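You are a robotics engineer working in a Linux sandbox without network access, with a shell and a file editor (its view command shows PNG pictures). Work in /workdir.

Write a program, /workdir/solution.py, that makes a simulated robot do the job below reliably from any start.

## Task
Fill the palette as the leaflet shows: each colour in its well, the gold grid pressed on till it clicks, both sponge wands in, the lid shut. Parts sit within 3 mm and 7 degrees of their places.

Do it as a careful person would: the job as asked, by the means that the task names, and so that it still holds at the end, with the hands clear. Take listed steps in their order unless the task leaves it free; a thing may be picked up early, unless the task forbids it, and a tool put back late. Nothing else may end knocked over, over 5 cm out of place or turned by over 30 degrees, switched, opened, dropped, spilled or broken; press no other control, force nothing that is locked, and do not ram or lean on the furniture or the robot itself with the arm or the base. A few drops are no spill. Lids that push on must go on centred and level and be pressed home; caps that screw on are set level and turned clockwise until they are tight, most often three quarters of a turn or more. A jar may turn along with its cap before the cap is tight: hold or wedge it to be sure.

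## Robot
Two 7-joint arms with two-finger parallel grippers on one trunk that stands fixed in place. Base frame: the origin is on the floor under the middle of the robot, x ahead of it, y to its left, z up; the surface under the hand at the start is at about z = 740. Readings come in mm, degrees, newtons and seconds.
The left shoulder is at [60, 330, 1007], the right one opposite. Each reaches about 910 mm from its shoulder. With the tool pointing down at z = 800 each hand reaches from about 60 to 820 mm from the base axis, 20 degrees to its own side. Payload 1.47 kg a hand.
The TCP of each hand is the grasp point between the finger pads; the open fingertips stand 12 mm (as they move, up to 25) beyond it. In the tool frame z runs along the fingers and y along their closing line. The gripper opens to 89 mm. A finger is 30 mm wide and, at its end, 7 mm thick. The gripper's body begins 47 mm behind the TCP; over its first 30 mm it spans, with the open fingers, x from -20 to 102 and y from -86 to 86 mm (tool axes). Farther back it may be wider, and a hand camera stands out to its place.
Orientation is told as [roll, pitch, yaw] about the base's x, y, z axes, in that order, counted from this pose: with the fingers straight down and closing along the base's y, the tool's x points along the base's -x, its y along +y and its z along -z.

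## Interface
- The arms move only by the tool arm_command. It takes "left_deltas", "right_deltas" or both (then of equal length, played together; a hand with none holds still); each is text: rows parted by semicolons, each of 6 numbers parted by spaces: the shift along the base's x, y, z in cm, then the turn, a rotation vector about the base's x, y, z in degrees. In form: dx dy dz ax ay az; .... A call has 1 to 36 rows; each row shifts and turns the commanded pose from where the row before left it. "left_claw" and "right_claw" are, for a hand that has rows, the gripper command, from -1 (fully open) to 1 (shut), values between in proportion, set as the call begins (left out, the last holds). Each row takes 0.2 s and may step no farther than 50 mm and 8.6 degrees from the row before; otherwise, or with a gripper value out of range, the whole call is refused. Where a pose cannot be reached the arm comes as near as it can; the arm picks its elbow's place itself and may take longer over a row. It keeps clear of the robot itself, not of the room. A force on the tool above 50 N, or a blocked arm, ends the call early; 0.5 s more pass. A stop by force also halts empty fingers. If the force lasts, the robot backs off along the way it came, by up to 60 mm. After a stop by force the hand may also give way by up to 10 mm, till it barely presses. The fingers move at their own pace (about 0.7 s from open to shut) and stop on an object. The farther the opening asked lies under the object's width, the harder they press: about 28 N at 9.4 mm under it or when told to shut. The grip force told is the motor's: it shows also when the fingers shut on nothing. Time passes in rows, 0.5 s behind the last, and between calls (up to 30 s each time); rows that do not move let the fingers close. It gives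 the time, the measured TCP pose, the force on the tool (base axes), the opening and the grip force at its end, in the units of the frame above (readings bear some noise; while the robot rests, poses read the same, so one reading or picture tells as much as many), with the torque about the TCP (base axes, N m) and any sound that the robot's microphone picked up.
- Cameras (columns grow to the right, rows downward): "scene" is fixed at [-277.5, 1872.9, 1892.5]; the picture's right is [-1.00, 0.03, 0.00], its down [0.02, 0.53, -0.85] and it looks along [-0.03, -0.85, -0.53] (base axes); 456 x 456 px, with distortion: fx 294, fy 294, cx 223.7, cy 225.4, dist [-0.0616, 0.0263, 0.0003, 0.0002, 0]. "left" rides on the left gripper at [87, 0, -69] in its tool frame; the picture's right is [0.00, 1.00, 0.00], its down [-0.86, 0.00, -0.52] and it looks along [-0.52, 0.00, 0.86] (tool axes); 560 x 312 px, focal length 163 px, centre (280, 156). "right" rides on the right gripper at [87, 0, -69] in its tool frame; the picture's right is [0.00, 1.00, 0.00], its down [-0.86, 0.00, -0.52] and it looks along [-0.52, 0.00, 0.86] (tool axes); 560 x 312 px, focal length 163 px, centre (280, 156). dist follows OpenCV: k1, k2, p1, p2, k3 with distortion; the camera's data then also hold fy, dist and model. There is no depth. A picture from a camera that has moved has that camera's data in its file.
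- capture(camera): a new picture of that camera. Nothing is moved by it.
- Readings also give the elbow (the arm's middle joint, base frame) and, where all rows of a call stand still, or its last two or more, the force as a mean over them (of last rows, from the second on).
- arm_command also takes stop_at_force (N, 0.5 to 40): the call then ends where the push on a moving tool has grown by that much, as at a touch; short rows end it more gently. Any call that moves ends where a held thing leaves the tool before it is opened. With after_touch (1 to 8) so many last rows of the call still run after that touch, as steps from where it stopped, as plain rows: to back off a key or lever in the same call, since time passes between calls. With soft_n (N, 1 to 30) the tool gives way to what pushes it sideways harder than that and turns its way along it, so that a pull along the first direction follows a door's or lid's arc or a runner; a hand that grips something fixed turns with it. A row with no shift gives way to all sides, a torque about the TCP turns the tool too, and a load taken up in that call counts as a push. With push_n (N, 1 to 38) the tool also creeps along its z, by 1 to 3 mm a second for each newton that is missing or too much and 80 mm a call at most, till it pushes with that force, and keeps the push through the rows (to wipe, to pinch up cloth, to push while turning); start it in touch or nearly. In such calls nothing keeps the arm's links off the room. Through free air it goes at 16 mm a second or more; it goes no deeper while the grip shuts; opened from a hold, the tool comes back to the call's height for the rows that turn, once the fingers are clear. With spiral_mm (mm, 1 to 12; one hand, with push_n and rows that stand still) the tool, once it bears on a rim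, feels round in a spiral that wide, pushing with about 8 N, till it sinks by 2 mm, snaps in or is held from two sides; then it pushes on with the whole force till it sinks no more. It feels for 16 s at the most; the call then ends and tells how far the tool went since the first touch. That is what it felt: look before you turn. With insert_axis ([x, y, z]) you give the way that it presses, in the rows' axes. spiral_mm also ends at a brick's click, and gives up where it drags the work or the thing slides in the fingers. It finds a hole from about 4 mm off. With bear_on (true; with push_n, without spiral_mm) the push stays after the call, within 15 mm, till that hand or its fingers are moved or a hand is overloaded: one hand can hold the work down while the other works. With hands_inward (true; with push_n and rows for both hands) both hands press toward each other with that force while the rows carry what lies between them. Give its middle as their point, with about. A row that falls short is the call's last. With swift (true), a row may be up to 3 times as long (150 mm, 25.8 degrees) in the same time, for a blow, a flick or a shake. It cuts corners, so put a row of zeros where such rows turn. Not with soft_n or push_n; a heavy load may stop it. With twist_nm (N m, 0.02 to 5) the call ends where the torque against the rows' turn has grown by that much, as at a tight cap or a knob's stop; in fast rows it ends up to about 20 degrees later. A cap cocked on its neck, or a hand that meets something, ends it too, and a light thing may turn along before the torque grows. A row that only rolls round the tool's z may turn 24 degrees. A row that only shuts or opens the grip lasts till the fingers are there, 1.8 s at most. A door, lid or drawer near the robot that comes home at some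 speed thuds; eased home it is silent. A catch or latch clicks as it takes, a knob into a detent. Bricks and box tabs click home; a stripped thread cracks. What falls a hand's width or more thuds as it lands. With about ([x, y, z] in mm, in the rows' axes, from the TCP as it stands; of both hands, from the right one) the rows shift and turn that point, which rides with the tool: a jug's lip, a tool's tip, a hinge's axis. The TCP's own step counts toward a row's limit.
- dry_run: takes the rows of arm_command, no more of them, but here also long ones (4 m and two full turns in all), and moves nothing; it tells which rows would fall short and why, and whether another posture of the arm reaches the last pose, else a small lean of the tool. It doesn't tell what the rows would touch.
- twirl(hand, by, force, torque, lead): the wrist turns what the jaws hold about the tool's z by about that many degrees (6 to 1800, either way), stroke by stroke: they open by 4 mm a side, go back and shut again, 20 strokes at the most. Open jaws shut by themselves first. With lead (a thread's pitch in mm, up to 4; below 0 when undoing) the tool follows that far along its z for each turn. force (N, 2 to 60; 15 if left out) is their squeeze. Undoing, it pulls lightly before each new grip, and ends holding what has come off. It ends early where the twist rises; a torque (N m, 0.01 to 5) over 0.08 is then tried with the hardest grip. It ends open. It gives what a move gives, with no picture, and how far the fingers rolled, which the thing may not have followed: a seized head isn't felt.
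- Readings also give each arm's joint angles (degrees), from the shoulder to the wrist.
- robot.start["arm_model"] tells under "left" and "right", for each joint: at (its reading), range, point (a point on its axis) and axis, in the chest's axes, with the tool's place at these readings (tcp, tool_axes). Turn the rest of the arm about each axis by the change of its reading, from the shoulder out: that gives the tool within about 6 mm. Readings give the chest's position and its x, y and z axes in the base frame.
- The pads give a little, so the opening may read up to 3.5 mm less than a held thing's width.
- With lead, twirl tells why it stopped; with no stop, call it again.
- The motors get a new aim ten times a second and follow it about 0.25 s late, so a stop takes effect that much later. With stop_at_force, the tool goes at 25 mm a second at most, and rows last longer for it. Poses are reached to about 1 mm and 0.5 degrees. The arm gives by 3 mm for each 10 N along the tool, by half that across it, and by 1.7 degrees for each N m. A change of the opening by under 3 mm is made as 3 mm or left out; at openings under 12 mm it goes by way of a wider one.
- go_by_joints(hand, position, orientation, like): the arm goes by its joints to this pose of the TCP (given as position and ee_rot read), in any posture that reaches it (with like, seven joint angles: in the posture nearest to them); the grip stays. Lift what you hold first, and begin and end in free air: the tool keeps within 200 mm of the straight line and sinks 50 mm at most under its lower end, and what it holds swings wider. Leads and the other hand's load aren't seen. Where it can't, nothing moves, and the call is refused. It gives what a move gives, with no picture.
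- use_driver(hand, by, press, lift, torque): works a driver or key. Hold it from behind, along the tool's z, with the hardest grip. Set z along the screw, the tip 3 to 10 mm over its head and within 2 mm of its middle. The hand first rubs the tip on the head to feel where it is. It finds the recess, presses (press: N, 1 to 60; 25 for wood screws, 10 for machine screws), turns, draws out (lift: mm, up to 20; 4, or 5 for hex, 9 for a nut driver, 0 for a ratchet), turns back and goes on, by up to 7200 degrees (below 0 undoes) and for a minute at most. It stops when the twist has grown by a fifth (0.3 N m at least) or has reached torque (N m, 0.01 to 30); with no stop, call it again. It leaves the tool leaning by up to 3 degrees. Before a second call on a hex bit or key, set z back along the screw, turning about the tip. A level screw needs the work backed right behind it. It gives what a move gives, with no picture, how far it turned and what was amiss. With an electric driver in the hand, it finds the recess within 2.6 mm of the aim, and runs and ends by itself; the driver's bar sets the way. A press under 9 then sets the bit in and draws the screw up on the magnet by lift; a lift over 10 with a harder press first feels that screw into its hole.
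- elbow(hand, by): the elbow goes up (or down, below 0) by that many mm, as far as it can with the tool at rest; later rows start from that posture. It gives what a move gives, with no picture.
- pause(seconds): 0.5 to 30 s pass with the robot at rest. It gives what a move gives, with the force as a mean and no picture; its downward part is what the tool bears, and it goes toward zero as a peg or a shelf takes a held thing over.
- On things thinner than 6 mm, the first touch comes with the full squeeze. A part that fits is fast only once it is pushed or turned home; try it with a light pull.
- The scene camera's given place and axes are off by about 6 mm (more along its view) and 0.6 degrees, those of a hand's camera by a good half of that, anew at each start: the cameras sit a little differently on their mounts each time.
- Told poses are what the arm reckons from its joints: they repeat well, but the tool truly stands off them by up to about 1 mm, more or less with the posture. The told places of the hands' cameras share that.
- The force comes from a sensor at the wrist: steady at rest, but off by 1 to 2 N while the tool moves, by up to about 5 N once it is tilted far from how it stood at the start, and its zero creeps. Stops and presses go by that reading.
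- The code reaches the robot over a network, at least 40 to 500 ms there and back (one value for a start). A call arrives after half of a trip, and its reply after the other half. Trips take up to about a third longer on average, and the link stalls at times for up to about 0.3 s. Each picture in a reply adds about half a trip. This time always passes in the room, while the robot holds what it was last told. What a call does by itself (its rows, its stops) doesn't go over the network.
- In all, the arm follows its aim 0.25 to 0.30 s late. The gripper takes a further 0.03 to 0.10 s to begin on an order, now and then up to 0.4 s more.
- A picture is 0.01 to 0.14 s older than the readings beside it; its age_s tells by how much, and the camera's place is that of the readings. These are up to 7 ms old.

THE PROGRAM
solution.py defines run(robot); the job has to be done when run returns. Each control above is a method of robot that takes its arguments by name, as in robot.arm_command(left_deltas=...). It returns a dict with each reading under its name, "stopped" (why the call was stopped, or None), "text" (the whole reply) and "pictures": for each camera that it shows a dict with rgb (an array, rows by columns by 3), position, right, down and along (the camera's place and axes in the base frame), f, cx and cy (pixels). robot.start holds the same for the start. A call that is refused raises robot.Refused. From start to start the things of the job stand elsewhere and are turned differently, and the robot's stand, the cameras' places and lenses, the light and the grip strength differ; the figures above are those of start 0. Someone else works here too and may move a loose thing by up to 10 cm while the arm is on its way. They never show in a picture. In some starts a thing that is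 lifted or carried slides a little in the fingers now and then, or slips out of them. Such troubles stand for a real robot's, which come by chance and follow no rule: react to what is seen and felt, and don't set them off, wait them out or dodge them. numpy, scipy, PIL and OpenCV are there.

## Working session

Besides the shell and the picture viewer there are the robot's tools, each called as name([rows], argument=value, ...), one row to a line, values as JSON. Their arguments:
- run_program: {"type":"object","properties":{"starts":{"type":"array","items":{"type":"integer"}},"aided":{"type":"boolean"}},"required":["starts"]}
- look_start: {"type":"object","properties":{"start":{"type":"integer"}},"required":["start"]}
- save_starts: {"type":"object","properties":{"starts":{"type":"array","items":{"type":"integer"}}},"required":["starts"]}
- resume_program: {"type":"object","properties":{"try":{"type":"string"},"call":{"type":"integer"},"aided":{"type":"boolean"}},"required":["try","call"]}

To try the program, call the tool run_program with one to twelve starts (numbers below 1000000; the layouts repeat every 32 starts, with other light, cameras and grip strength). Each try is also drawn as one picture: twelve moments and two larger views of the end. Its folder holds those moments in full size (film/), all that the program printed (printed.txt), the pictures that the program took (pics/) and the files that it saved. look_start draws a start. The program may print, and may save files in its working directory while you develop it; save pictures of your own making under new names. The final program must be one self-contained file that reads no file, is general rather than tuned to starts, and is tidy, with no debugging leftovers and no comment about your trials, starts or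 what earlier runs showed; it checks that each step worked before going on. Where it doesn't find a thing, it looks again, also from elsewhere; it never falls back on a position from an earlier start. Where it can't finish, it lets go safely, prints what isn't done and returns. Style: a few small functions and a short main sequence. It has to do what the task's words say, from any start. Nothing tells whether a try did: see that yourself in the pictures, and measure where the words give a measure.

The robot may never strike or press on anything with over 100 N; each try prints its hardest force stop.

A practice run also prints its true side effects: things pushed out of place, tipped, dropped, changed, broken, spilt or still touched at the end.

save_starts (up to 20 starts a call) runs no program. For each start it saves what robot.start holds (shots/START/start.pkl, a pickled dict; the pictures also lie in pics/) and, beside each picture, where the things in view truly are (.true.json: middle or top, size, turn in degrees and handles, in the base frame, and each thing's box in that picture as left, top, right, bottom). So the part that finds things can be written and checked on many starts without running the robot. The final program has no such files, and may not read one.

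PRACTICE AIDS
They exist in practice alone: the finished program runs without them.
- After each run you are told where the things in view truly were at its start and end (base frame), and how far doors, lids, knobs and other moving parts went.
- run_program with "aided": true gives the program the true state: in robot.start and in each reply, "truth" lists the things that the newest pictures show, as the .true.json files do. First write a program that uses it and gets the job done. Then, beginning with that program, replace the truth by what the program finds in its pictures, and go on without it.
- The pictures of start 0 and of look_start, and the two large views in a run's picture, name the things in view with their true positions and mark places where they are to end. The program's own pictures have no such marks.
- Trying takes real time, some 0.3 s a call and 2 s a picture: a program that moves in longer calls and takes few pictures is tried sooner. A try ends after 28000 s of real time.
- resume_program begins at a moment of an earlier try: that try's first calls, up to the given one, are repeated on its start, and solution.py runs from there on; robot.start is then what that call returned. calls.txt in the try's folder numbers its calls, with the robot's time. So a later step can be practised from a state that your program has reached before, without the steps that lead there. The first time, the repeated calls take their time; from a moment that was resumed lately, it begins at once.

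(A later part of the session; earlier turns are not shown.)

```bash
cd /workdir && cat src/p2*.py
```

```text
def best_match(marks, points, pattern, yaws):
    """The place where a pattern (a function of x and y, above 0 inside) fits a map of marks best."""
    step = np.linalg.norm(points[1, 0] - points[0, 0])
    best = (-np.inf, None)
    for yaw in yaws:
        local = mesh(np.array([0, 0, 0, -yaw]), 132, 132, step)
        kernel = pattern(local[..., 0], local[..., 1]).astype(np.float32)
        fit = cv2.filter2D(marks.astype(np.float32), -1, kernel / np.abs(kernel).sum(), borderType=cv2.BORDER_CONSTANT)
        if fit.max() > best[0]:
            best = (fit.max(), np.array([*points[np.unravel_index(fit.argmax(), fit.shape)], yaw]))
    return best


def case_pattern(x, y):
    outside = np.maximum(np.abs(x + 16.5) - 77.5, np.abs(y) - 61)
    return (outside < 0) - 1.0 * ((outside > 6) & (outside < 34))


def spot_case(views):
    """Roughly where the black case's middle well is, or None."""
    points = mesh(np.array([540, 0, CASE_TOP, 0]), 360, 480, 3)
    dark, count = 0, 1e-6
    for view in views:
        tones, seen = view.sample(points)
        dark, count = dark + seen * np.where(tones.mean(-1) < -0.65, 1, -1), count + seen
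    fit, place = best_match(dark / count, points, case_pattern, range(-20, 21, 4))
    return place if fit > 0.6 else None


COLOURS = {"cream": (0.22, 0.16, 0.01), "yellow": (0.30, 0.12, -1.03), "orange": (0.25, -0.39, -1.03),
           "pink": (0.30, -0.16, -0.01), "red": (0.03, -1.10, -0.98), "brown": (-0.48, -0.83, -1.00),
           "green": (-0.78, -0.19, -0.69), "blue": (-0.95, -0.58, 0.03), "purple": (-0.35, -0.80, -0.14)}


def unlikeness(tones, shade):
    """How far tones are from a shade, seen directly or through the clear lid. Brightness counts little."""
    weights = np.float32(np.eye(3) - 0.28)
    veiled = [np.log((1 - veil) * np.exp(shade) + veil * np.array([0.84, 0.77, 0.76])) for veil in (0, 0.36, 0.52)]
    return np.min([np.linalg.norm((tones - np.float32(tone)) @ weights, axis=-1) for tone in veiled], 0)


def name_of(tone):
    """The pan colour that a tone is, or None."""
    misses = {name: unlikeness(tone, shade) for name, shade in {**COLOURS, None: (0, 0, 0)}.items()}
    name = min(misses, key=misses.get)
    return name if misses[name] < 0.15 else None


def in_local(place, points):
    return (points[..., :3] - place[:3]) @ turn(0, 0, place[3])


def on_bench(case, point):
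    """Whether a point is in the working space between the bench's edge, the wall, the bottles and the leaflet."""
    x, y, _ = in_local(case, point)
    return -255 < x < 215 and -410 < y < 345


def fit_pan(view, guess, colour):
    """The place of a pan of this colour that covers the guessed point, or None."""
    points = mesh(np.array([*guess[:3], 0]), 32, 32, 0.5)
    tones, seen = view.sample(points)
    offsets = (points - guess[:3]) @ (1, 1j, 0)
    core, ring = seen & (np.abs(offsets) < 6), seen & (np.abs(np.abs(offsets) - 22) < 2)
    if not (core.any() and ring.any()):
        return None
    tints = np.exp(tones) - np.exp(tones).mean(-1, keepdims=True)
    inside, outside = np.median(tints[core], 0), np.median(tints[ring], 0)
    if np.linalg.norm(inside) < 1.2 * np.linalg.norm(outside):
        return None
    cover = (tints - outside) @ (inside - outside) / np.sum((inside - outside) ** 2)
    patches = cv2.connectedComponents(np.uint8(cv2.GaussianBlur(cover, (0, 0), 1) > 0.5))[1]
    patch = (patches == np.median(patches[core])) & (patches > 0)
    if not 500 < patch.sum() / 4 < 900 or seen[patch].mean() < 0.97:
        return None
    middle = offsets[patch].mean()
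    if abs(middle) > 7 or name_of(np.median(tones[np.abs(offsets - middle) < 7], 0)) != colour:
        return None
    spokes = offsets[patch] - middle
    oblong, square = (np.sum(spokes ** power) / np.sum(np.abs(spokes) ** power) for power in (2, 4))
    if abs(oblong) > 0.16 or abs(square) < 0.2:
        return None
    return np.array([guess[0] + middle.real, guess[1] + middle.imag, guess[2], np.angle(-square, deg=True) / 4])


def find_pans(view, case, colours=COLOURS, height=TABLE + PAN_HEIGHT):
    """The pans that a view shows whole, by colour."""
    smooth, found = cv2.GaussianBlur(view.tone, (0, 0), 0.8), {}
    bare = unlikeness(smooth, (0, 0, 0))
    for colour in colours:
        alike = view.free & (unlikeness(smooth, COLOURS[colour]) < np.minimum(bare, 0.16))
        _, _, sizes, middles = cv2.connectedComponentsWithStats(cv2.morphologyEx(alike, cv2.MORPH_OPEN, np.ones((3, 3))))
        for index in np.argsort(-sizes[1:, cv2.CC_STAT_AREA]) + 1:
            guess = view.lift(middles[index], height)
            if on_bench(case, guess) and np.linalg.norm(guess - view.eye) < 480:
                place = fit_pan(view, guess, colour)
                if place is not None:
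                    found[colour] = place
                    break
    return found


def calibrate(views, sightings):
    """Finds how the camera really sits on its hand, from pans that several of its views show."""
    names = sorted({colour for found in sightings for colour in found})
    pixels = [{colour: view.project(place[:3]) for colour, place in found.items()} for view, found in zip(views, sightings)]

    def misses(unknowns):
        spots = dict(zip(names, unknowns[6:].reshape(-1, 2)))
        result = [unknowns[:3] / 12, unknowns[3:6] / 1.5]
        for view, found in zip(views, pixels):
            view.set_mount(unknowns[:6])
            result += [view.project(np.array([*spots[colour], TABLE + PAN_HEIGHT])) - pixel for colour, pixel in found.items()]
        return np.concatenate(result)

    spots = [np.median([found[colour][:2] for found in sightings if colour in found], 0) for colour in names]
    mount = least_squares(misses, np.r_[np.zeros(6), np.ravel(spots)], loss="cauchy", f_scale=0.5).x[:6]
    for view in views:
        view.set_mount(mount)
    return mount


def edge_marks(x, y, z=0.0, sides="+x -x +y -y"):
    """Points along some sides of a level rectangle, each with its outward direction."""
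    marks = []
    for side in sides.split():
        sign, spans = float(side[0] + "1"), (x, y) if side[1] == "x" else (y, x)
        for run in np.arange(spans[1][0] + 4, spans[1][1] - 3.9, 3.0):
            mark = np.array([[spans[0][int(sign > 0)], run, z], [sign, 0, 0]])
            marks.append((mark if side[1] == "x" else mark[:, [1, 0, 2]]).ravel())
    return np.array(marks)


WELLS = [(x, y) for x in (PITCH, 0, -PITCH) for y in (PITCH, 0, -PITCH)]
CASE_EDGES = np.vstack([edge_marks((-56, 61), (-61.1, 61.1), 0, "+y -y"), edge_marks((-91, -61), (-61, 61), 8, "+y -y")]
                       + [edge_marks((-56, 60.9), span, 0, "+x") for span in ((-62, -44), (-33, 33), (44, 62))])
GRID_EDGES = np.vstack([edge_marks((-61, 61), (-61, 61))]
                       + [edge_marks((x - 15.2, x + 15.2), (y - 15.2, y + 15.2)) * (1, 1, 1, -1, -1, 1) for x, y in WELLS])
DARKNESS, GOLDNESS = np.full(3, -1 / 3), np.array([0.6, 0.4, -1.0])


def fit_edges(views, place, edges, quality, reach=5.0):
    """Refines a place by those of a thing's top edges that stand against what lies behind it.

    The quality weighs red, green and blue so that it is higher on the thing. Gives None if the edges don't fit.
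    """
    for span in (reach, reach, 2.5):
        offsets = np.arange(-span, span + 0.1, 0.25)
        arms, normals = (edges[:, part] @ turn(0, 0, place[3]).T for part in (slice(0, 3), slice(3, 6)))
        points = place[:3] + arms
        rates, shifts = [], []
        for view in views:
            tones, seen = view.sample(points[:, None] + normals[:, None] * offsets[:, None])
            fall = -gaussian_filter1d(np.exp(tones) @ quality, 2, axis=1, order=1, mode="nearest")
            peak = np.maximum(fall - 0.6 * fall.max(1, keepdims=True), 1e-9)
            shift = np.where(fall.max(1) > 0.006, peak @ offsets / peak.sum(1), np.inf)
            usable = seen.all(1) & (dot(normals, points - view.eye)[:, 0] > 0)
            rates += [np.c_[normals[:, :2], np.radians(np.cross(arms, normals)[:, 2])][usable]]
            shifts += [shift[usable]]
        rates, shifts = np.vstack(rates), np.clip(np.concatenate(shifts), -50, 50)
        change = np.zeros(3)
        for scale in (4, 2, 1, 0.6, 0.6):
            weights = 1 / (1 + ((shifts - rates @ change) / scale) ** 2)
            change = np.linalg.solve((rates.T * weights) @ rates + 0.01 * np.eye(3), (rates.T * weights) @ shifts)
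        place = place + (change[0], change[1], 0, change[2])
    agreed = np.abs(shifts - rates @ change) < 1.2
    firm = np.linalg.eigvalsh(rates[agreed].T @ rates[agreed])[0] > 2.5
    return place if firm and agreed.mean() > 0.55 else None


def grid_pattern(x, y):
    outside = np.maximum(np.abs(x), np.abs(y)) - 61
    hole = np.maximum(np.abs(wrap(x, PITCH)), np.abs(wrap(y, PITCH)))
    return (outside < 0) * ((hole > 15) - 1.0 * (hole < 10)) - 0.5 * ((outside > 8) & (outside < 16))


def find_grid(views, case, height=TABLE + 8):
    """The place of the gold grid, or None."""
    points = mesh(np.array([*at(case, -20, -30)[:2], height - 3, 0]), 270, 400, 2.5)
    gold, count = 0, 1e-6
    for view in views:
        tones, seen = view.sample(points)
        weight = seen / np.linalg.norm(points - view.eye, axis=-1) ** 4 * 1e10
        gold, count = gold + weight * np.where(tones @ GOLDNESS > 0.3, 1, -1), count + weight
    fit, place = best_match(gold / count, points, grid_pattern, range(0, 90, 4))
    if fit < 0.5:
        return None
    place[2] = height
    return fit_edges(sorted(views, key=lambda view: np.linalg.norm(view.eye - place[:3]))[:3], place, GRID_EDGES, GOLDNESS)


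WAND_PINK = (0.06, -0.56, -0.30)


def pinkness(tones):
    """About 1 on a wand's handle and 0 on grey, white and gold things."""
    return np.clip(np.exp(tones) @ (1.0, -1.9, 0.9) / 0.65, 0, 1)


def fit_wand(view, guess):
    """The place of the wand whose handle passes the guessed point, with its axis as the place's z, or None."""
    points = mesh(np.array([*guess[:3], 0]), 46, 46, 0.5)
    tones, seen = view.sample(points)
    offsets, pink = (points - guess[:3]) @ (1, 1j, 0), cv2.GaussianBlur(np.float32(pinkness(tones)), (0, 0), 1)
    best = np.where(np.abs(offsets) < 5, pink, 0)
    patches = cv2.connectedComponents(np.uint8(pink > 0.5 * best.max()))[1]
    patch = patches == patches.flat[best.argmax()]
    middle = offsets[patch].mean()
    heading = np.exp(0.5j * np.angle(np.sum((offsets[patch] - middle) ** 2)))
    spokes = (offsets[patch] - middle) / heading
    length, width = 12 ** 0.5 * spokes.real.std(), 12 ** 0.5 * spokes.imag.std()
    if best.max() < 0.3 or not (47 < length < 62 and width < 12) or seen[patch].mean() < 0.97:
        return None
    slant = (guess[:3] - view.eye) @ (1, 1j, 0) / heading / (view.eye[2] - guess[2])
    middle -= (2.5 * slant.real + 1j * slant.imag) * heading
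    return np.array([guess[0] + middle.real, guess[1] + middle.imag, guess[2], np.angle(heading, deg=True)])


def find_wands(view, case, height=TABLE + 15):
    alike = view.free & (unlikeness(cv2.GaussianBlur(view.tone, (0, 0), 0.6), WAND_PINK) < 0.16)
    _, _, sizes, middles = cv2.connectedComponentsWithStats(alike)
    found = []
    for guess in view.lift(middles[1:][sizes[1:, cv2.CC_STAT_AREA] > 12], height):
        place = fit_wand(view, guess) if on_bench(case, guess) and np.linalg.norm(guess - view.eye) < 420 else None
        if place is not None and all(np.linalg.norm(place[:2] - other[:2]) > 4 for other in found):
            found.append(place)
    return found


def find_leaflet(views, case):
    """The middle of the leaflet's foot, where the bench meets its white paper."""
    best = (0, None)
    for yaw in case[3] + np.arange(-8, 9, 2):
        points = mesh(np.array([*at(case, 230, 0, -12), yaw]), 50, 140, 2)
        rise = 0
        for view in views:
            tones, seen = view.sample(points)
            rise += np.clip(gaussian_filter1d(tones[..., 0], 1.5, axis=0, order=1), -0.05, 0.05) * (seen & seen[::-1])
        rise = rise.mean(1)
        if rise.max() > best[0]:
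            best = (rise.max(), np.array([*points[rise.argmax(), 70], yaw]))
    return best[1]


def colour_ends(view, point, direction, half_width):
    """How far from a point, in a direction, the coloured face under it ends. None if it is not coloured."""
    runs, across = np.arange(-9, 9.1, 0.25), np.linspace(-half_width, half_width, 9)
    tones, _ = view.sample(point + runs[:, None, None] * direction + across[:, None] * view.tool[:, 1])
    tints = (np.exp(tones) - np.exp(tones).mean(-1, keepdims=True)).mean(1)
    inside = tints[:12].mean(0)
    if np.linalg.norm(inside) < 0.03:
        return None
    fall = -gaussian_filter1d(tints @ inside, 2, order=1, mode="nearest")
    peak = np.maximum(fall - 0.6 * fall.max(), 1e-12)
    return peak @ runs / peak.sum()


def lid_edge(case, angle, y=0.0):
    return at(case, *HINGE + turn(0, angle, 0) @ (-LID_LENGTH, y, 0))


def lid_angle(view, case):
    """How far the lid stands open, by the gold tab in the middle of its edge. None if the tab is not in sight."""
    angles, across = np.arange(60, 125, 0.5), np.arange(-42, 43, 4)
    tones, seen = view.sample(np.array([[lid_edge(case, angle, y) for y in across] for angle in angles]))
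    gold = np.clip(tones @ GOLDNESS, 0, 0.7)
    tab, rim = ((gold * seen)[:, part].sum(1) / (seen[:, part].sum(1) + 1) for part in (abs(across) < 20, abs(across) > 24))
    fit = gaussian_filter1d(tab - rim, 1.5)
    return angles[fit.argmax()] if fit.max() > 0.1 else None
```

```bash
cd /workdir && cat src/p3*.py src/p4*.py
```

```text
def posture(side, poses):
    """With the elbow up: how far the arm is stretched, and how far its last joint is from its end."""
    tool = axes_of(poses)
    fingers = tool[..., 2]
    wrist = poses[..., :3] - 247 * fingers - SHOULDERS[side]
    forearm = wrist
    for _ in range(3):
        offset = unit(forearm - fingers * dot(forearm, fingers))
        offset = offset * np.sign(dot(offset, wrist))
        line = wrist - 76 * offset
        span = np.linalg.norm(line, axis=-1, keepdims=True)
        bend = np.arccos(np.clip((span ** 2 + 351 ** 2 - 298 ** 2) / (702 * span), -1, 1)) + 0.22
        up = unit(np.array([0, 0, 1]) - line * line[..., 2:] / span ** 2)
        forearm = np.cos(bend) * line / span - np.sin(bend) * up
    roll = np.degrees(np.arctan2(dot(np.cross(tool[..., 0], offset), fingers), dot(tool[..., 0], offset)))[..., 0]
    guess = poses[..., 3] - middle_yaw(side, poses)
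    return span[..., 0], 180 - np.abs(guess + wrap(roll - guess))


def within_reach(side, poses, least_slack=8.0):
    span, slack = posture(side, poses)
    return (span < 642) & (span > 190) & (slack > least_slack)


def middle_yaw(side, points):
    """The yaw at which the last joint is in the middle of its range."""
    away = points[..., :2] - SHOULDERS[side][:2]
    return np.degrees(np.arctan2(away[..., 1], away[..., 0])) + (180 if side == "left" else -180)


def for_arm(side, pose):
    """The same pose, its yaw counted so that the last joint is inside its range."""
    middle = middle_yaw(side, pose)
    return make_pose(pose, middle + wrap(pose[3] - middle), pose[4:])


def between(start, goal, stride=40.0):
    """Poses from behind the start to the goal, each a short row from the last."""
    change = goal - start
    count = max(np.linalg.norm(change[:3]) / stride, (abs(change[3]) + np.linalg.norm(change[4:])) / 8, 1)
    return np.linspace(start, goal, int(np.ceil(count)) + 1)[1:]


def along(poses, stride=40.0):
    return np.concatenate([between(a, b, stride) for a, b in zip(poses, poses[1:])])


def block(place, x, y, z, axes=None):
    """A box as (middle, axes, half sizes), from its spans in the axes of a place."""
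    axes = turn(0, 0, place[3]) @ (np.eye(3) if axes is None else axes)
    spans = np.array([x, y, z], float)
    return place[:3] + axes @ spans.mean(1), axes, np.ptp(spans, axis=1) / 2


def gaps(poses, parts, boxes):
    """The least gap at each pose between the hand's blocks and the boxes, by separating axes."""
    poses = np.atleast_2d(poses)
    middles, frames, halves = (np.array(column) for column in zip(*boxes))
    tool = axes_of(poses)
    ours, theirs = np.broadcast_arrays(tool.swapaxes(1, 2)[:, None], frames.swapaxes(1, 2)[None])
    crossed = unit(np.cross(ours[:, :, :, None], theirs[:, :, None]).reshape(*ours.shape[:2], 9, 3) + 1e-9)
    lines = np.concatenate([ours, theirs, crossed], 2)
    in_tool = lines @ tool[:, None]
    spans = parts.reshape(-1, 3, 2)
    apart = in_tool @ spans.mean(2).T + lines @ (poses[:, None, :3] - middles)[..., None]
    widths = np.abs(in_tool) @ np.ptp(spans, axis=2).T / 2 + np.abs(lines @ frames) @ halves[..., None]
    return (np.abs(apart) - widths).max(2).min((1, 2))


class Arm:
    """The joints of an arm, to foresee where its elbow goes."""

    def __init__(self, start, side):
        model, chest = start["arm_model"][side], np.array(start["chest axes"]).T
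        self.zero, self.ranges = np.array(model["at"]), np.array(model["range"])
        self.points = np.array([*model["point"], model["tcp"]]) @ chest.T + start["chest position"]
        self.lines = unit(np.array(model["axis"]) @ chest.T)
        self.tool = chest @ np.array(model["tool_axes"]).T
        self.elbow_bound = -np.inf

    def forward(self, joints):
        """A point and the direction of each joint's axis, the TCP as the last point, and the tool's axes."""
        points, lines, tool = self.points.copy(), self.lines.copy(), self.tool
        swings = Rotation.from_rotvec(self.lines * (joints - self.zero)[:, None], degrees=True).as_matrix()
        for index in reversed(range(7)):
            points[index:] = points[index] + (points[index:] - points[index]) @ swings[index].T
            lines[index:], tool = lines[index:] @ swings[index].T, swings[index] @ tool
        return points, lines, tool

    def solve(self, joints, pose, third=None):
        """The joints at a pose nearby, reached with the least motion or with a given angle of the third."""
        goal = axes_of(pose)
        for _ in range(3 if third is None else 14):
            points, lines, tool = self.forward(joints)
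            rates = np.vstack([np.cross(lines, points[7] - points[:7]).T, lines.T])
            miss = np.r_[pose[:3] - points[7], Rotation.from_matrix(goal @ tool.T).as_rotvec()]
            if third is not None:
                rates, miss = np.vstack([rates, np.eye(7)[2]]), np.r_[miss, np.clip(np.radians(third - joints[2]), -0.2, 0.2)]
            joints = joints + np.degrees(np.clip(np.linalg.lstsq(rates, miss, rcond=None)[0], -0.5, 0.5))
        return joints

    def good_for(self, joints, poses):
        """Through how many of the poses the joints stay in their ranges and the elbow up and off the wall."""
        for count, pose in enumerate(poses):
            joints = self.solve(joints, pose)
            inside = np.all((joints > self.ranges[:, 0] + 3) & (joints < self.ranges[:, 1] - 3))
            if not inside or abs(joints[2]) > 50 or self.forward(joints)[0][3, 1] < self.elbow_bound:
                return count
        return len(poses)


class Hand:
    """One arm with its gripper and camera."""

    def __init__(self, robot, side):
        self.robot, self.side, self.reply = robot, side, robot.start
        self.arm = Arm(robot.start, side)
        self.mount = np.zeros(6)
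        self.load = None
        self.sounds = ""
        self.aim = self.pose()

    def read(self, name):
        return np.array(self.reply[f"{self.side}_{name}"], float)

    def opening(self):
        return float(self.read("grip_width"))

    def tool(self):
        return Rotation.from_euler("xyz", self.read("ee_rot"), degrees=True).as_matrix() @ DOWN

    def pose(self):
        """The measured pose, its yaw counted on through whole turns as the last joint tells."""
        point, tool = self.read("position"), self.tool()
        sideways = np.cross((0, 0, -1), tool[:, 2])
        lean = unit(sideways + 1e-12) * np.degrees(np.arcsin(np.linalg.norm(sideways)))
        level = turn(*-lean) @ tool
        guess = middle_yaw(self.side, point) + (1 if self.side == "left" else -1) * self.read("joint angles")[6]
        return make_pose(point, guess + wrap(np.degrees(np.arctan2(-level[0, 1], level[1, 1])) - guess), lean)

    def room(self, poses, boxes, opening=None):
        """The least gap at each pose between the boxes and the hand with its load."""
        room = gaps(poses, np.vstack([hand_blocks(self.opening()), hand_blocks(opening or self.opening())]), boxes)
        if self.load is None:
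            return room
        part, grip = self.load
        twist, blocks = part.load(grip)
        return np.minimum(room, gaps(np.add(poses, (0, 0, 0, twist, 0, 0)), blocks, boxes))

    def rows(self, poses):
        poses = np.array([self.aim, *poses])
        axes = axes_of(poses)
        turns = Rotation.from_matrix(axes[1:] @ axes[:-1].swapaxes(1, 2)).as_rotvec(degrees=True)
        rows = np.hstack([np.diff(poses[:, :3], axis=0) / 10, turns])
        return {f"{self.side}_deltas": "; ".join(" ".join(f"{value:.4f}" for value in row) for row in rows)}

    def play(self, poses, opening=None, **options):
        """One call of the arm. Tells whether it was stopped."""
        if opening is not None:
            options[f"{self.side}_claw"] = float(np.clip(1 - opening / 44.5, -1, 1))
        self.reply = self.robot.arm_command(**self.rows(poses), **options)
        self.sounds += str(self.reply.get("heard", ""))
        miss = self.pose() - poses[-1]
        arrived = not self.reply["stopped"] and np.abs(miss).max() < 2.5
        self.aim = poses[-1] + 0.25 * miss if arrived else self.pose()
        return bool(self.reply["stopped"])

    def follow(self, goals, opening=None, stride=40.0):
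        """Goes through the goals in straight lines, and on again where the arm fell short."""
        poses = list(along([self.aim, *goals], stride))
        setbacks = 0
        while poses:
            part, poses = poses[:34], poses[34:]
            if self.play([*part, part[-1]], opening):
                raise Trouble(f"the {self.side} hand was {self.reply['stopped'].split(';')[0]}")
            if np.abs(self.aim - part[-1]).max() > 2.5:
                setbacks += 1
                if setbacks > 3:
                    raise Trouble(f"the {self.side} hand fell short of a pose")
                nearest = np.argmin([np.linalg.norm(pose - self.aim) for pose in part])
                poses = [*between(self.aim, part[nearest], stride), *part[nearest + 1:], *poses]

    def settle(self, goal):
        """Goes to a pose nearby as exactly as the arm can."""
        self.follow([goal], stride=12.0)
        for _ in range(2):
            miss = goal - self.pose()
            if np.abs(miss[:4]).max() > 0.45:
                self.play([self.aim + miss] * 2)

    def touch(self, goal, force=3.0):
        """Creeps down toward the goal. Tells whether something was touched first; the hand then leans on it lightly."""
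        touched = self.play(between(self.aim, goal, max(1.5, np.linalg.norm((goal - self.aim)[:3]) / 35)), stop_at_force=force)
        if touched:
            self.play([self.aim - (0, 0, 1.2, 0, 0, 0)])
        return touched

    def draw_back(self, distance):
        """Backs off along the fingers."""
        self.follow([self.aim - (*distance * self.tool()[:, 2], 0, 0, 0)], stride=12.0)

    def grip(self, opening):
        self.play([self.aim] * 3, opening)
        return self.opening()

    def good_for(self, poses):
        return self.arm.good_for(self.read("joint angles"), poses)

    def swivel(self, poses):
        """Swings the elbow, with the tool at rest in free air, to suit the poses that come next."""
        postures = [self.arm.solve(self.read("joint angles"), self.aim, third) for third in (0, -12, 12, -25, 25, -40, 40)]
        joints = max(postures, key=lambda joints: self.arm.good_for(joints, [self.aim, *poses]))
        try:
            self.reply = self.robot.go_by_joints(hand=self.side, position=self.read("position").tolist(),
                                                 orientation=self.read("ee_rot").tolist(), like=joints.tolist())
        except self.robot.Refused:
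            return
        self.aim = self.pose()

    def prepare(self, goals):
        poses = along([self.aim, *goals], 15.0)
        if self.good_for(poses) < len(poses):
            self.swivel(poses)

    def view_of(self, reply):
        return View(reply["pictures"][self.side], self.read("position"), self.tool(), self.opening(), self.mount)

    def look(self):
        return self.view_of(self.robot.capture(camera=self.side))
HOVER, CLEARANCE = 34.0, 15.0


class Grip(NamedTuple):
    """A way to hold a part: where it sits in the tool's axes, the tool's yaw against the part's,
    the tool's lean about its closing line (tilt) and across it (roll), and how awkward all this is."""
    anchor: np.ndarray
    twist: float
    tilt: float = 0.0
    roll: float = 0.0
    cost: float = 0.0

    def pose(self, side, place, rise=0.0):
        """The hand's pose at the part's place, or drawn back from there till it is so much higher."""
        upright = turn(0, 0, place[3] + self.twist)
        pose = make_pose(place, place[3] + self.twist, upright @ (self.roll, self.tilt, 0))
        pose[:3] += upright @ (rise * np.tan(np.radians(self.tilt)), 0, rise) - axes_of(pose) @ self.anchor
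        return for_arm(side, pose)


def at_fingertips(width, depth, tilt):
    """Where a point sits in the tool's axes when the fingertips' lowest edge is at a depth under it."""
    return np.array([-15 * np.sign(tilt), 0, tip_of(width)]) + turn(0, -tilt, 0) @ (4 * np.sign(tilt), 0, -depth)


class Part:
    """A loose part. Its place is None while it is held or lost.

    Its home is given in the case's axes, and so is the lowest level to which the fingertips may bring it there.
    """

    def __init__(self, name, home, lowest=-2.0):
        self.name, self.home, self.lowest = name, home, lowest
        self.place, self.seated = None, False

    def goal(self, case):
        return np.array([*at(case, *self.home[:3]), case[3] + self.home[3]])

    def off_by(self, place, other):
        """How far apart two places of the part are, in mm and in degrees."""
        return np.linalg.norm(place[:2] - other[:2]), abs(wrap(place[3] - other[3], self.symmetry))

    def at_home(self, case):
        goal = self.goal(case)
        distance, angle = self.off_by(self.place, goal)
        return distance < 2.6 and angle < 5 and abs(self.place[2] - goal[2]) < 3

    def fills(self, opening):
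        """Whether fingers that were told to squeeze have the part between them."""
        return (self.squeeze + self.width) / 2 < opening < self.width + 2.5

    def load(self, grip):
        """The held part as a block in the tool's axes, once these are turned by the yaw given with it."""
        corners = np.array(list(itertools.product(*self.spans))) @ turn(0, grip.tilt, 0) @ DOWN
        corners += turn(0, 0, self.twists[0]) @ grip.anchor
        return self.twists[0], np.stack([corners.min(0), corners.max(0)], 1).reshape(1, 6)


class Pan(Part):
    spans, symmetry, twists, found_at = ((-14, 14), (-14, 14), (-8, 0)), 90, (0, 90, 180, 270), TABLE + PAN_HEIGHT
    approach, squeeze, width, release = 44.0, 20.0, 28.0, 32.0
    seat_twists, seat_play = (0,), 3.0

    def grips(self):
        return [Grip(at_fingertips(self.width, 6.0 if tilt else 5.8, tilt), twist + skew, tilt, 0, abs(tilt) + 0.8 * abs(skew))
                for tilt in (0, 15, -15, 25, -25, 35, -35, 45) for skew in (0, 14, -14, 27, -27) for twist in self.twists]

    def seen_in(self, view, case, height):
        return list(find_pans(view, case, [self.name.split()[0]], height).values())

    def seen_held(self, view, anchor):
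        shift = colour_ends(view, view.tcp + view.tool @ (anchor + (13, 0, 0)), view.tool[:, 0], 8)
        return None if shift is None or abs(shift) > 2.8 else anchor + (shift - np.clip(shift / 2, -0.6, 0.6), 0, 0)


class Grid(Part):
    """Held by a crossing of its bars, with a finger in each of two openings that meet there."""
    spans, symmetry, twists, found_at = ((-61, 61), (-61, 61), (-8, 0)), 90, (45, 135, 225, 315), TABLE + 8
    approach, squeeze, width, release = 46.7, 32.0, 40.7, 46.7
    seat_twists, seat_play = twists, 2.0

    def grips(self):
        return [Grip(at_fingertips(self.width, 5.3, 0) + (0, side, 0), twist) for side in (-26.9, 26.9) for twist in self.twists]

    def seen_in(self, view, case, height):
        place = find_grid([view], case, height)
        return [] if place is None else [place]

    def seen_held(self, view, anchor):
        guess = np.array([*view.tcp + view.tool @ anchor, 45 + np.degrees(np.arctan2(view.tool[1, 0], view.tool[0, 0]))])
        place = fit_edges([view], guess, GRID_EDGES, GOLDNESS)
        if place is None or max(self.off_by(place, guess)) > 2:
            return None
        return (place[:3] - view.tcp) @ view.tool


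class Wand(Part):
    spans, symmetry, twists, found_at = ((-44, 44), (-4, 4), (-4, 4)), 180, (0, 180), TABLE + 15
    approach, squeeze, width, release = 28.0, 0.0, 5.8, 10.0
    seat_twists, seat_play = twists, 12.0

    def grips(self):
        leans = [(0, roll) for roll in (0, 12, -12, 24, -24, 34, -34)] + [(tilt, 0) for tilt in (20, -20, 35, -35)]
        return [Grip(at_fingertips(self.width, depth + 3 * bool(tilt), tilt), twist, tilt, roll, abs(tilt) + abs(roll) + cost)
                for tilt, roll in leans for depth, cost in ((3.8, 0), (2.2, 8)) for twist in self.twists]

    def seen_in(self, view, case, height):
        return find_wands(view, case, height)

    def seen_held(self, view, anchor):
        shift = colour_ends(view, view.tcp + view.tool @ (anchor + (28, 0, -2.5)), view.tool[:, 0], 1.5)
        return None if shift is None or abs(shift) > 2.5 else anchor + (shift / 2, 0, 0)
```

```bash
cd /workdir && cat src/p5*.py
```

```text
FLOOR = [block(np.array([500, 0, TABLE, 0]), (-600, 600), (-900, 900), (-40, 0))]


class Bench:
    """What is known of the things on the bench, and the ways between them."""

    def __init__(self, hands, case):
        self.hands, self.case = hands, case
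        self.active, self.wanted = None, None
        self.lid = LID_OPEN
        self.leaflet = np.array([*at(case, 208, 0, -12), case[3]])
        self.pans = [Pan(f"{colour} pan", (*well, 4, 0)) for colour, well in zip(COLOURS, WELLS)]
        self.grid = Grid("gold grid", (-0.6, 0, 9, 0))
        self.wands = [Wand("inner wand", (-70, 0, 2.5, 90), 8.3), Wand("outer wand", (-84.3, 0, 2.5, 90), 3.0)]
        self.parts = [*self.pans, self.grid, *self.wands]
        self.rest = []
        self.shunned = []
        hands["right"].arm.elbow_bound = case[1] - 270

    def tall_things(self, lid=None):
        """The lid, the leaflet, the row of bottles and the wall, as boxes."""
        hinge = np.array([*at(self.case, *HINGE), self.case[3]])
        return [block(hinge, (-LID_LENGTH - 3, 4), (-64, 64), (-2, 5), turn(0, self.lid if lid is None else lid, 0)),
                block(self.leaflet, (-6, 100), (-330, 330), (0, 320), turn(0, 27, 0)),
                block(self.case, (-215, 115), (345, 560), (-12, 82)),
                block(self.case, (-400, 500), (-500, -415), (-12, 900))]

    def low_things(self, but=None):
        """The case in its nest, the wands' rest and the parts, as boxes."""
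        spans = [((-109, 84), (-85, 85), (-12, -6)), ((-104, 72), (-70, 70), (-12, 0)), ((-95, -61), (-61, 61), (0, 8))]
        rest = [] if isinstance(but, Wand) and but.place is not None and but.place[2] > TABLE + 12 else self.rest
        return ([block(self.case, *span) for span in spans] + [block(wand, (-44, 44), (-18, 18), (-15, 3)) for wand in rest]
                + [block(part.place, *part.spans) for part in self.parts if part is not but and part.place is not None])

    def all_things(self):
        return FLOOR + self.tall_things() + self.low_things()

    def pose(self, x, y, height, yaw, lean=(0.0, 0.0)):
        """A pose given in the case's axes, at a height over the bench."""
        return make_pose([*at(self.case, x, y)[:2], TABLE + height], self.case[3] + yaw, lean)

    def detours(self, start, goal):
        """Ways from a pose to another, the shortest first: straight, round the case, over the lid."""
        spots = [start[:3], goal[:3]] + [at(self.case, x, y) for x in (-130, -40, 120) for y in (-190, 0, 190)]
        ways = [[goal]]
        for height in (max(start[2], goal[2]), TABLE + 140, TABLE + 235):
            ends = [make_pose([*pose[:2], max(height, pose[2])], pose[3], pose[4:]) for pose in (start, goal)]
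            ways.append([*ends, goal])
            for spot in spots:
                first, last = (make_pose([*spot[:2], height], pose[3], pose[4:]) for pose in (start, goal))
                ways += [[ends[0], *middle, ends[1], goal] for middle in ([first], [last], [first, last])]
        for side in (-170, 170):
            first, last = (pose + (0, self.case[1] + side - pose[1], 0, 0, 0, 0) for pose in (start, goal))
            ways += [[first, goal], [last, goal], [first, last, goal]]
        return sorted(ways, key=lambda way: sum(np.linalg.norm(step[:3]) + abs(step[3]) + 10 * step.any()
                                                for step in np.diff([start, *way], axis=0)))

    def way(self, hand, goal, opening=None):
        """The rows of a way to a pose that keeps clear of things and within the arm's reach, or None."""
        boxes, ends = self.all_things(), np.array([hand.aim, goal])
        room, slack = hand.room(ends, boxes, opening) - 1.5, min(8.0, posture(hand.side, hand.aim)[1] - 2)
        ways = self.detours(hand.aim, goal)
        for margin, stride in ((12.0, 30.0 if hand.load else 45.0), (2.5, 15.0)):
            for way in ways:
                poses = along([hand.aim, *way], 15)
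                needed = np.min(room + 0.2 * np.linalg.norm(poses[:, None, :3] - ends[:, :3], axis=-1), 1)
                if within_reach(hand.side, poses[1:], slack).all() and np.all(hand.room(poses, boxes, opening) > np.minimum(needed, margin)):
                    return along([hand.aim, *way], stride)
        return None

    def fly(self, hand, goal, opening=None):
        """Takes a hand to a pose, and minds its elbow on the way."""
        poses = self.way(hand, for_arm(hand.side, goal), opening)
        if poses is None:
            raise Trouble(f"no clear way for the {hand.side} hand")
        while len(poses):
            if hand.good_for(poses) < len(poses) and hand.room(hand.aim, self.all_things())[0] > 18:
                hand.swivel(poses)
            count = max(hand.good_for(poses), 3)
            hand.follow(poses[:count], opening, 48.0)
            poses = poses[count:]

    def park(self, hand):
        spot = np.array([340, 480 if hand.side == "left" else self.case[1] - 260, TABLE + 280])
        self.fly(hand, make_pose(spot, middle_yaw(hand.side, spot) + (-100 if hand.side == "left" else 100)))

    def clear(self):
        self.park(self.active)

    def travel(self, hand, goal, opening=None):
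        """Takes a hand to a pose, with the other one out of its way."""
        if hand is not self.active:
            self.park(self.hands["left" if hand.side == "right" else "right"])
            self.active = hand
        self.fly(hand, goal, opening)

    def sightings(self, part, view, height):
        """The places in a view that may be this part's, being no other part's."""
        taken = [other.place for other in self.parts if other is not part and other.place is not None
                 and type(other) is type(part)]
        return [place for place in part.seen_in(view, self.case, height)
                if all(np.linalg.norm(place[:2] - other[:2]) > 9 for other in taken)]

    def locate(self, part, views):
        """Sets a part's place, with its height, from the views that agree on it. Tells how many they are."""
        seen = [(view.eye, place) for view in views for place in self.sightings(part, view, part.found_at)]
        groups = [[ray for ray in seen if np.linalg.norm(ray[1][:2] - place[:2]) < 22] for _, place in seen]
        group = max(groups, key=len, default=[])
        if group:
            across = [np.eye(3) - np.outer(*[unit(place[:3] - eye)] * 2) for eye, place in group]
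            eye, nearest = min(group, key=lambda ray: np.linalg.norm(ray[1][:3] - ray[0]))
            height = np.linalg.solve(sum(across) + 0.005 * np.eye(3), 0.005 * nearest[:3]
                                     + sum(matrix @ ray[0] for matrix, ray in zip(across, group)))[2]
            height = next((level for level in (part.found_at, TABLE - part.spans[2][0]) if abs(level - height) < 3.5), height)
            part.place = np.array([*eye + (nearest[:3] - eye) * (height - eye[2]) / (nearest[2] - eye[2]), nearest[3]])
        return len(group)

    def note_pans(self, view):
        """Takes note of loose pans that a view shows somewhere new."""
        loose = {pan.name.split()[0]: pan for pan in self.pans if not pan.seated and pan.place is not None}
        for colour, place in find_pans(view, self.case, list(loose)).items():
            if all(np.linalg.norm(place[:2] - pan.place[:2]) > 12 for pan in loose.values()):
                loose[colour].place = place

    def remeasure(self, views):
        """Follows the case, which has some play in its nest: by its own edges, or by the grid on it."""
        rise, edges, quality = (8, GRID_EDGES, GOLDNESS) if self.grid.seated else (0, CASE_EDGES, DARKNESS)
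        place = fit_edges(views, self.case + (0, 0, rise, 0), edges, quality, 4.0)
        if place is not None:
            self.case = place - (0, 0, rise, 0)

    def workable(self, hand, part, place, grips, boxes):
        """The grips with which a hand can work at a place, the best first, each with its cost there."""
        poses = np.array([[grip.pose(hand.side, place, rise) for grip in grips] for rise in (0, HOVER)])
        blocks = hand_blocks(part.approach)
        span, slack = posture(hand.side, poses)
        room = np.min([gaps(row, blocks, boxes) for row in poses], 0)
        possible = within_reach(hand.side, poses).all(0) & (room > 2.5) & (gaps(poses[0], blocks, FLOOR) > 1)
        costs = 3 * np.maximum(10 - room, 0) + 0.5 * np.maximum(25 - slack.min(0), 0) + np.maximum(span.max(0) - 625, 0)
        for side, pose in self.shunned:
            costs += 80 * (side == hand.side) * (np.abs(poses[1] - pose).max(1) < 20)
        options = [(cost + grip.cost, grip) for cost, grip, good in zip(costs, grips, possible) if good]
        return sorted(options, key=lambda option: option[0])

    def seat_grips(self, hand, part, grip):
        grips = [Grip(grip.anchor, twist) for twist in part.seat_twists]
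        return [] if grip.tilt else self.workable(hand, part, part.goal(self.case), grips, self.tall_things(LID_OPEN))

    def hidden(self, part):
        """Whether a part lies so close behind the open lid that no good grip gets at it."""
        x, y, _ = in_local(self.case, part.place)
        if x < HINGE[0] or abs(y) > 110:
            return False
        boxes = self.tall_things(LID_OPEN) + self.low_things(part)
        return not any(cost < 32 for hand in self.hands.values()
                       for cost, _ in self.workable(hand, part, part.place, part.grips(), boxes))

    def picks(self, part, place):
        """Ways to take a part from a place, the best first, as (hand, grip, grip that seats it or None)."""
        options, boxes = [], self.tall_things() + self.low_things(part)
        for hand in self.hands.values():
            for cost, grip in self.workable(hand, part, place, part.grips(), boxes):
                yaw = grip.pose(hand.side, place)[3]
                seats = [(more + abs(seat.pose(hand.side, part.goal(self.case))[3] - yaw) / 12, seat)
                         for more, seat in self.seat_grips(hand, part, grip)]
                more, seat = min(seats, key=lambda option: option[0], default=(90, None))
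                options.append((cost + more + 12 * (hand is not self.active), hand, grip, seat))
        return [option[1:] for option in sorted(options, key=lambda option: option[0])]

    def free_spot(self, hand, part, grip):
        """A clear place on the bench where a hand can lay a part, and from where the part can be seated."""
        reach = part.spans[0][1] * 1.42 + 12
        spots = [np.array([*at(self.case, x, y)[:2], TABLE - part.spans[2][0], self.case[3]])
                 for x in np.arange(reach - 245, 41, 24) for y in range(-288, 289, 24)]
        boxes = self.tall_things() + self.low_things(part) + [block(wand, (-44, 44), (-18, 18), (-15, 3)) for wand in self.rest]
        room = gaps([make_pose(spot, spot[3]) for spot in spots], np.array([[-reach, reach, -reach, reach, -50, 0]]), boxes)
        middle = (hand.aim[:3] + at(self.case, -200)) / 2
        grips = [Grip(grip.anchor, twist, grip.tilt) for twist in part.twists]
        for spot in sorted(itertools.compress(spots, room > 0), key=lambda spot: np.linalg.norm(spot[:3] - middle)):
            options = self.workable(hand, part, spot, grips, boxes)
            if options and any(seat and not pick.cost for _, pick, seat in self.picks(part, spot)[:3]):
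                for _, put in sorted(options, key=lambda pair: pair[0] + abs(pair[1].pose(hand.side, spot)[3] - hand.aim[3]) / 12):
                    if self.way(hand, put.pose(hand.side, spot, HOVER)) is not None:
                        return spot, put
        raise Trouble(f"no free spot for the {part.name}")
```

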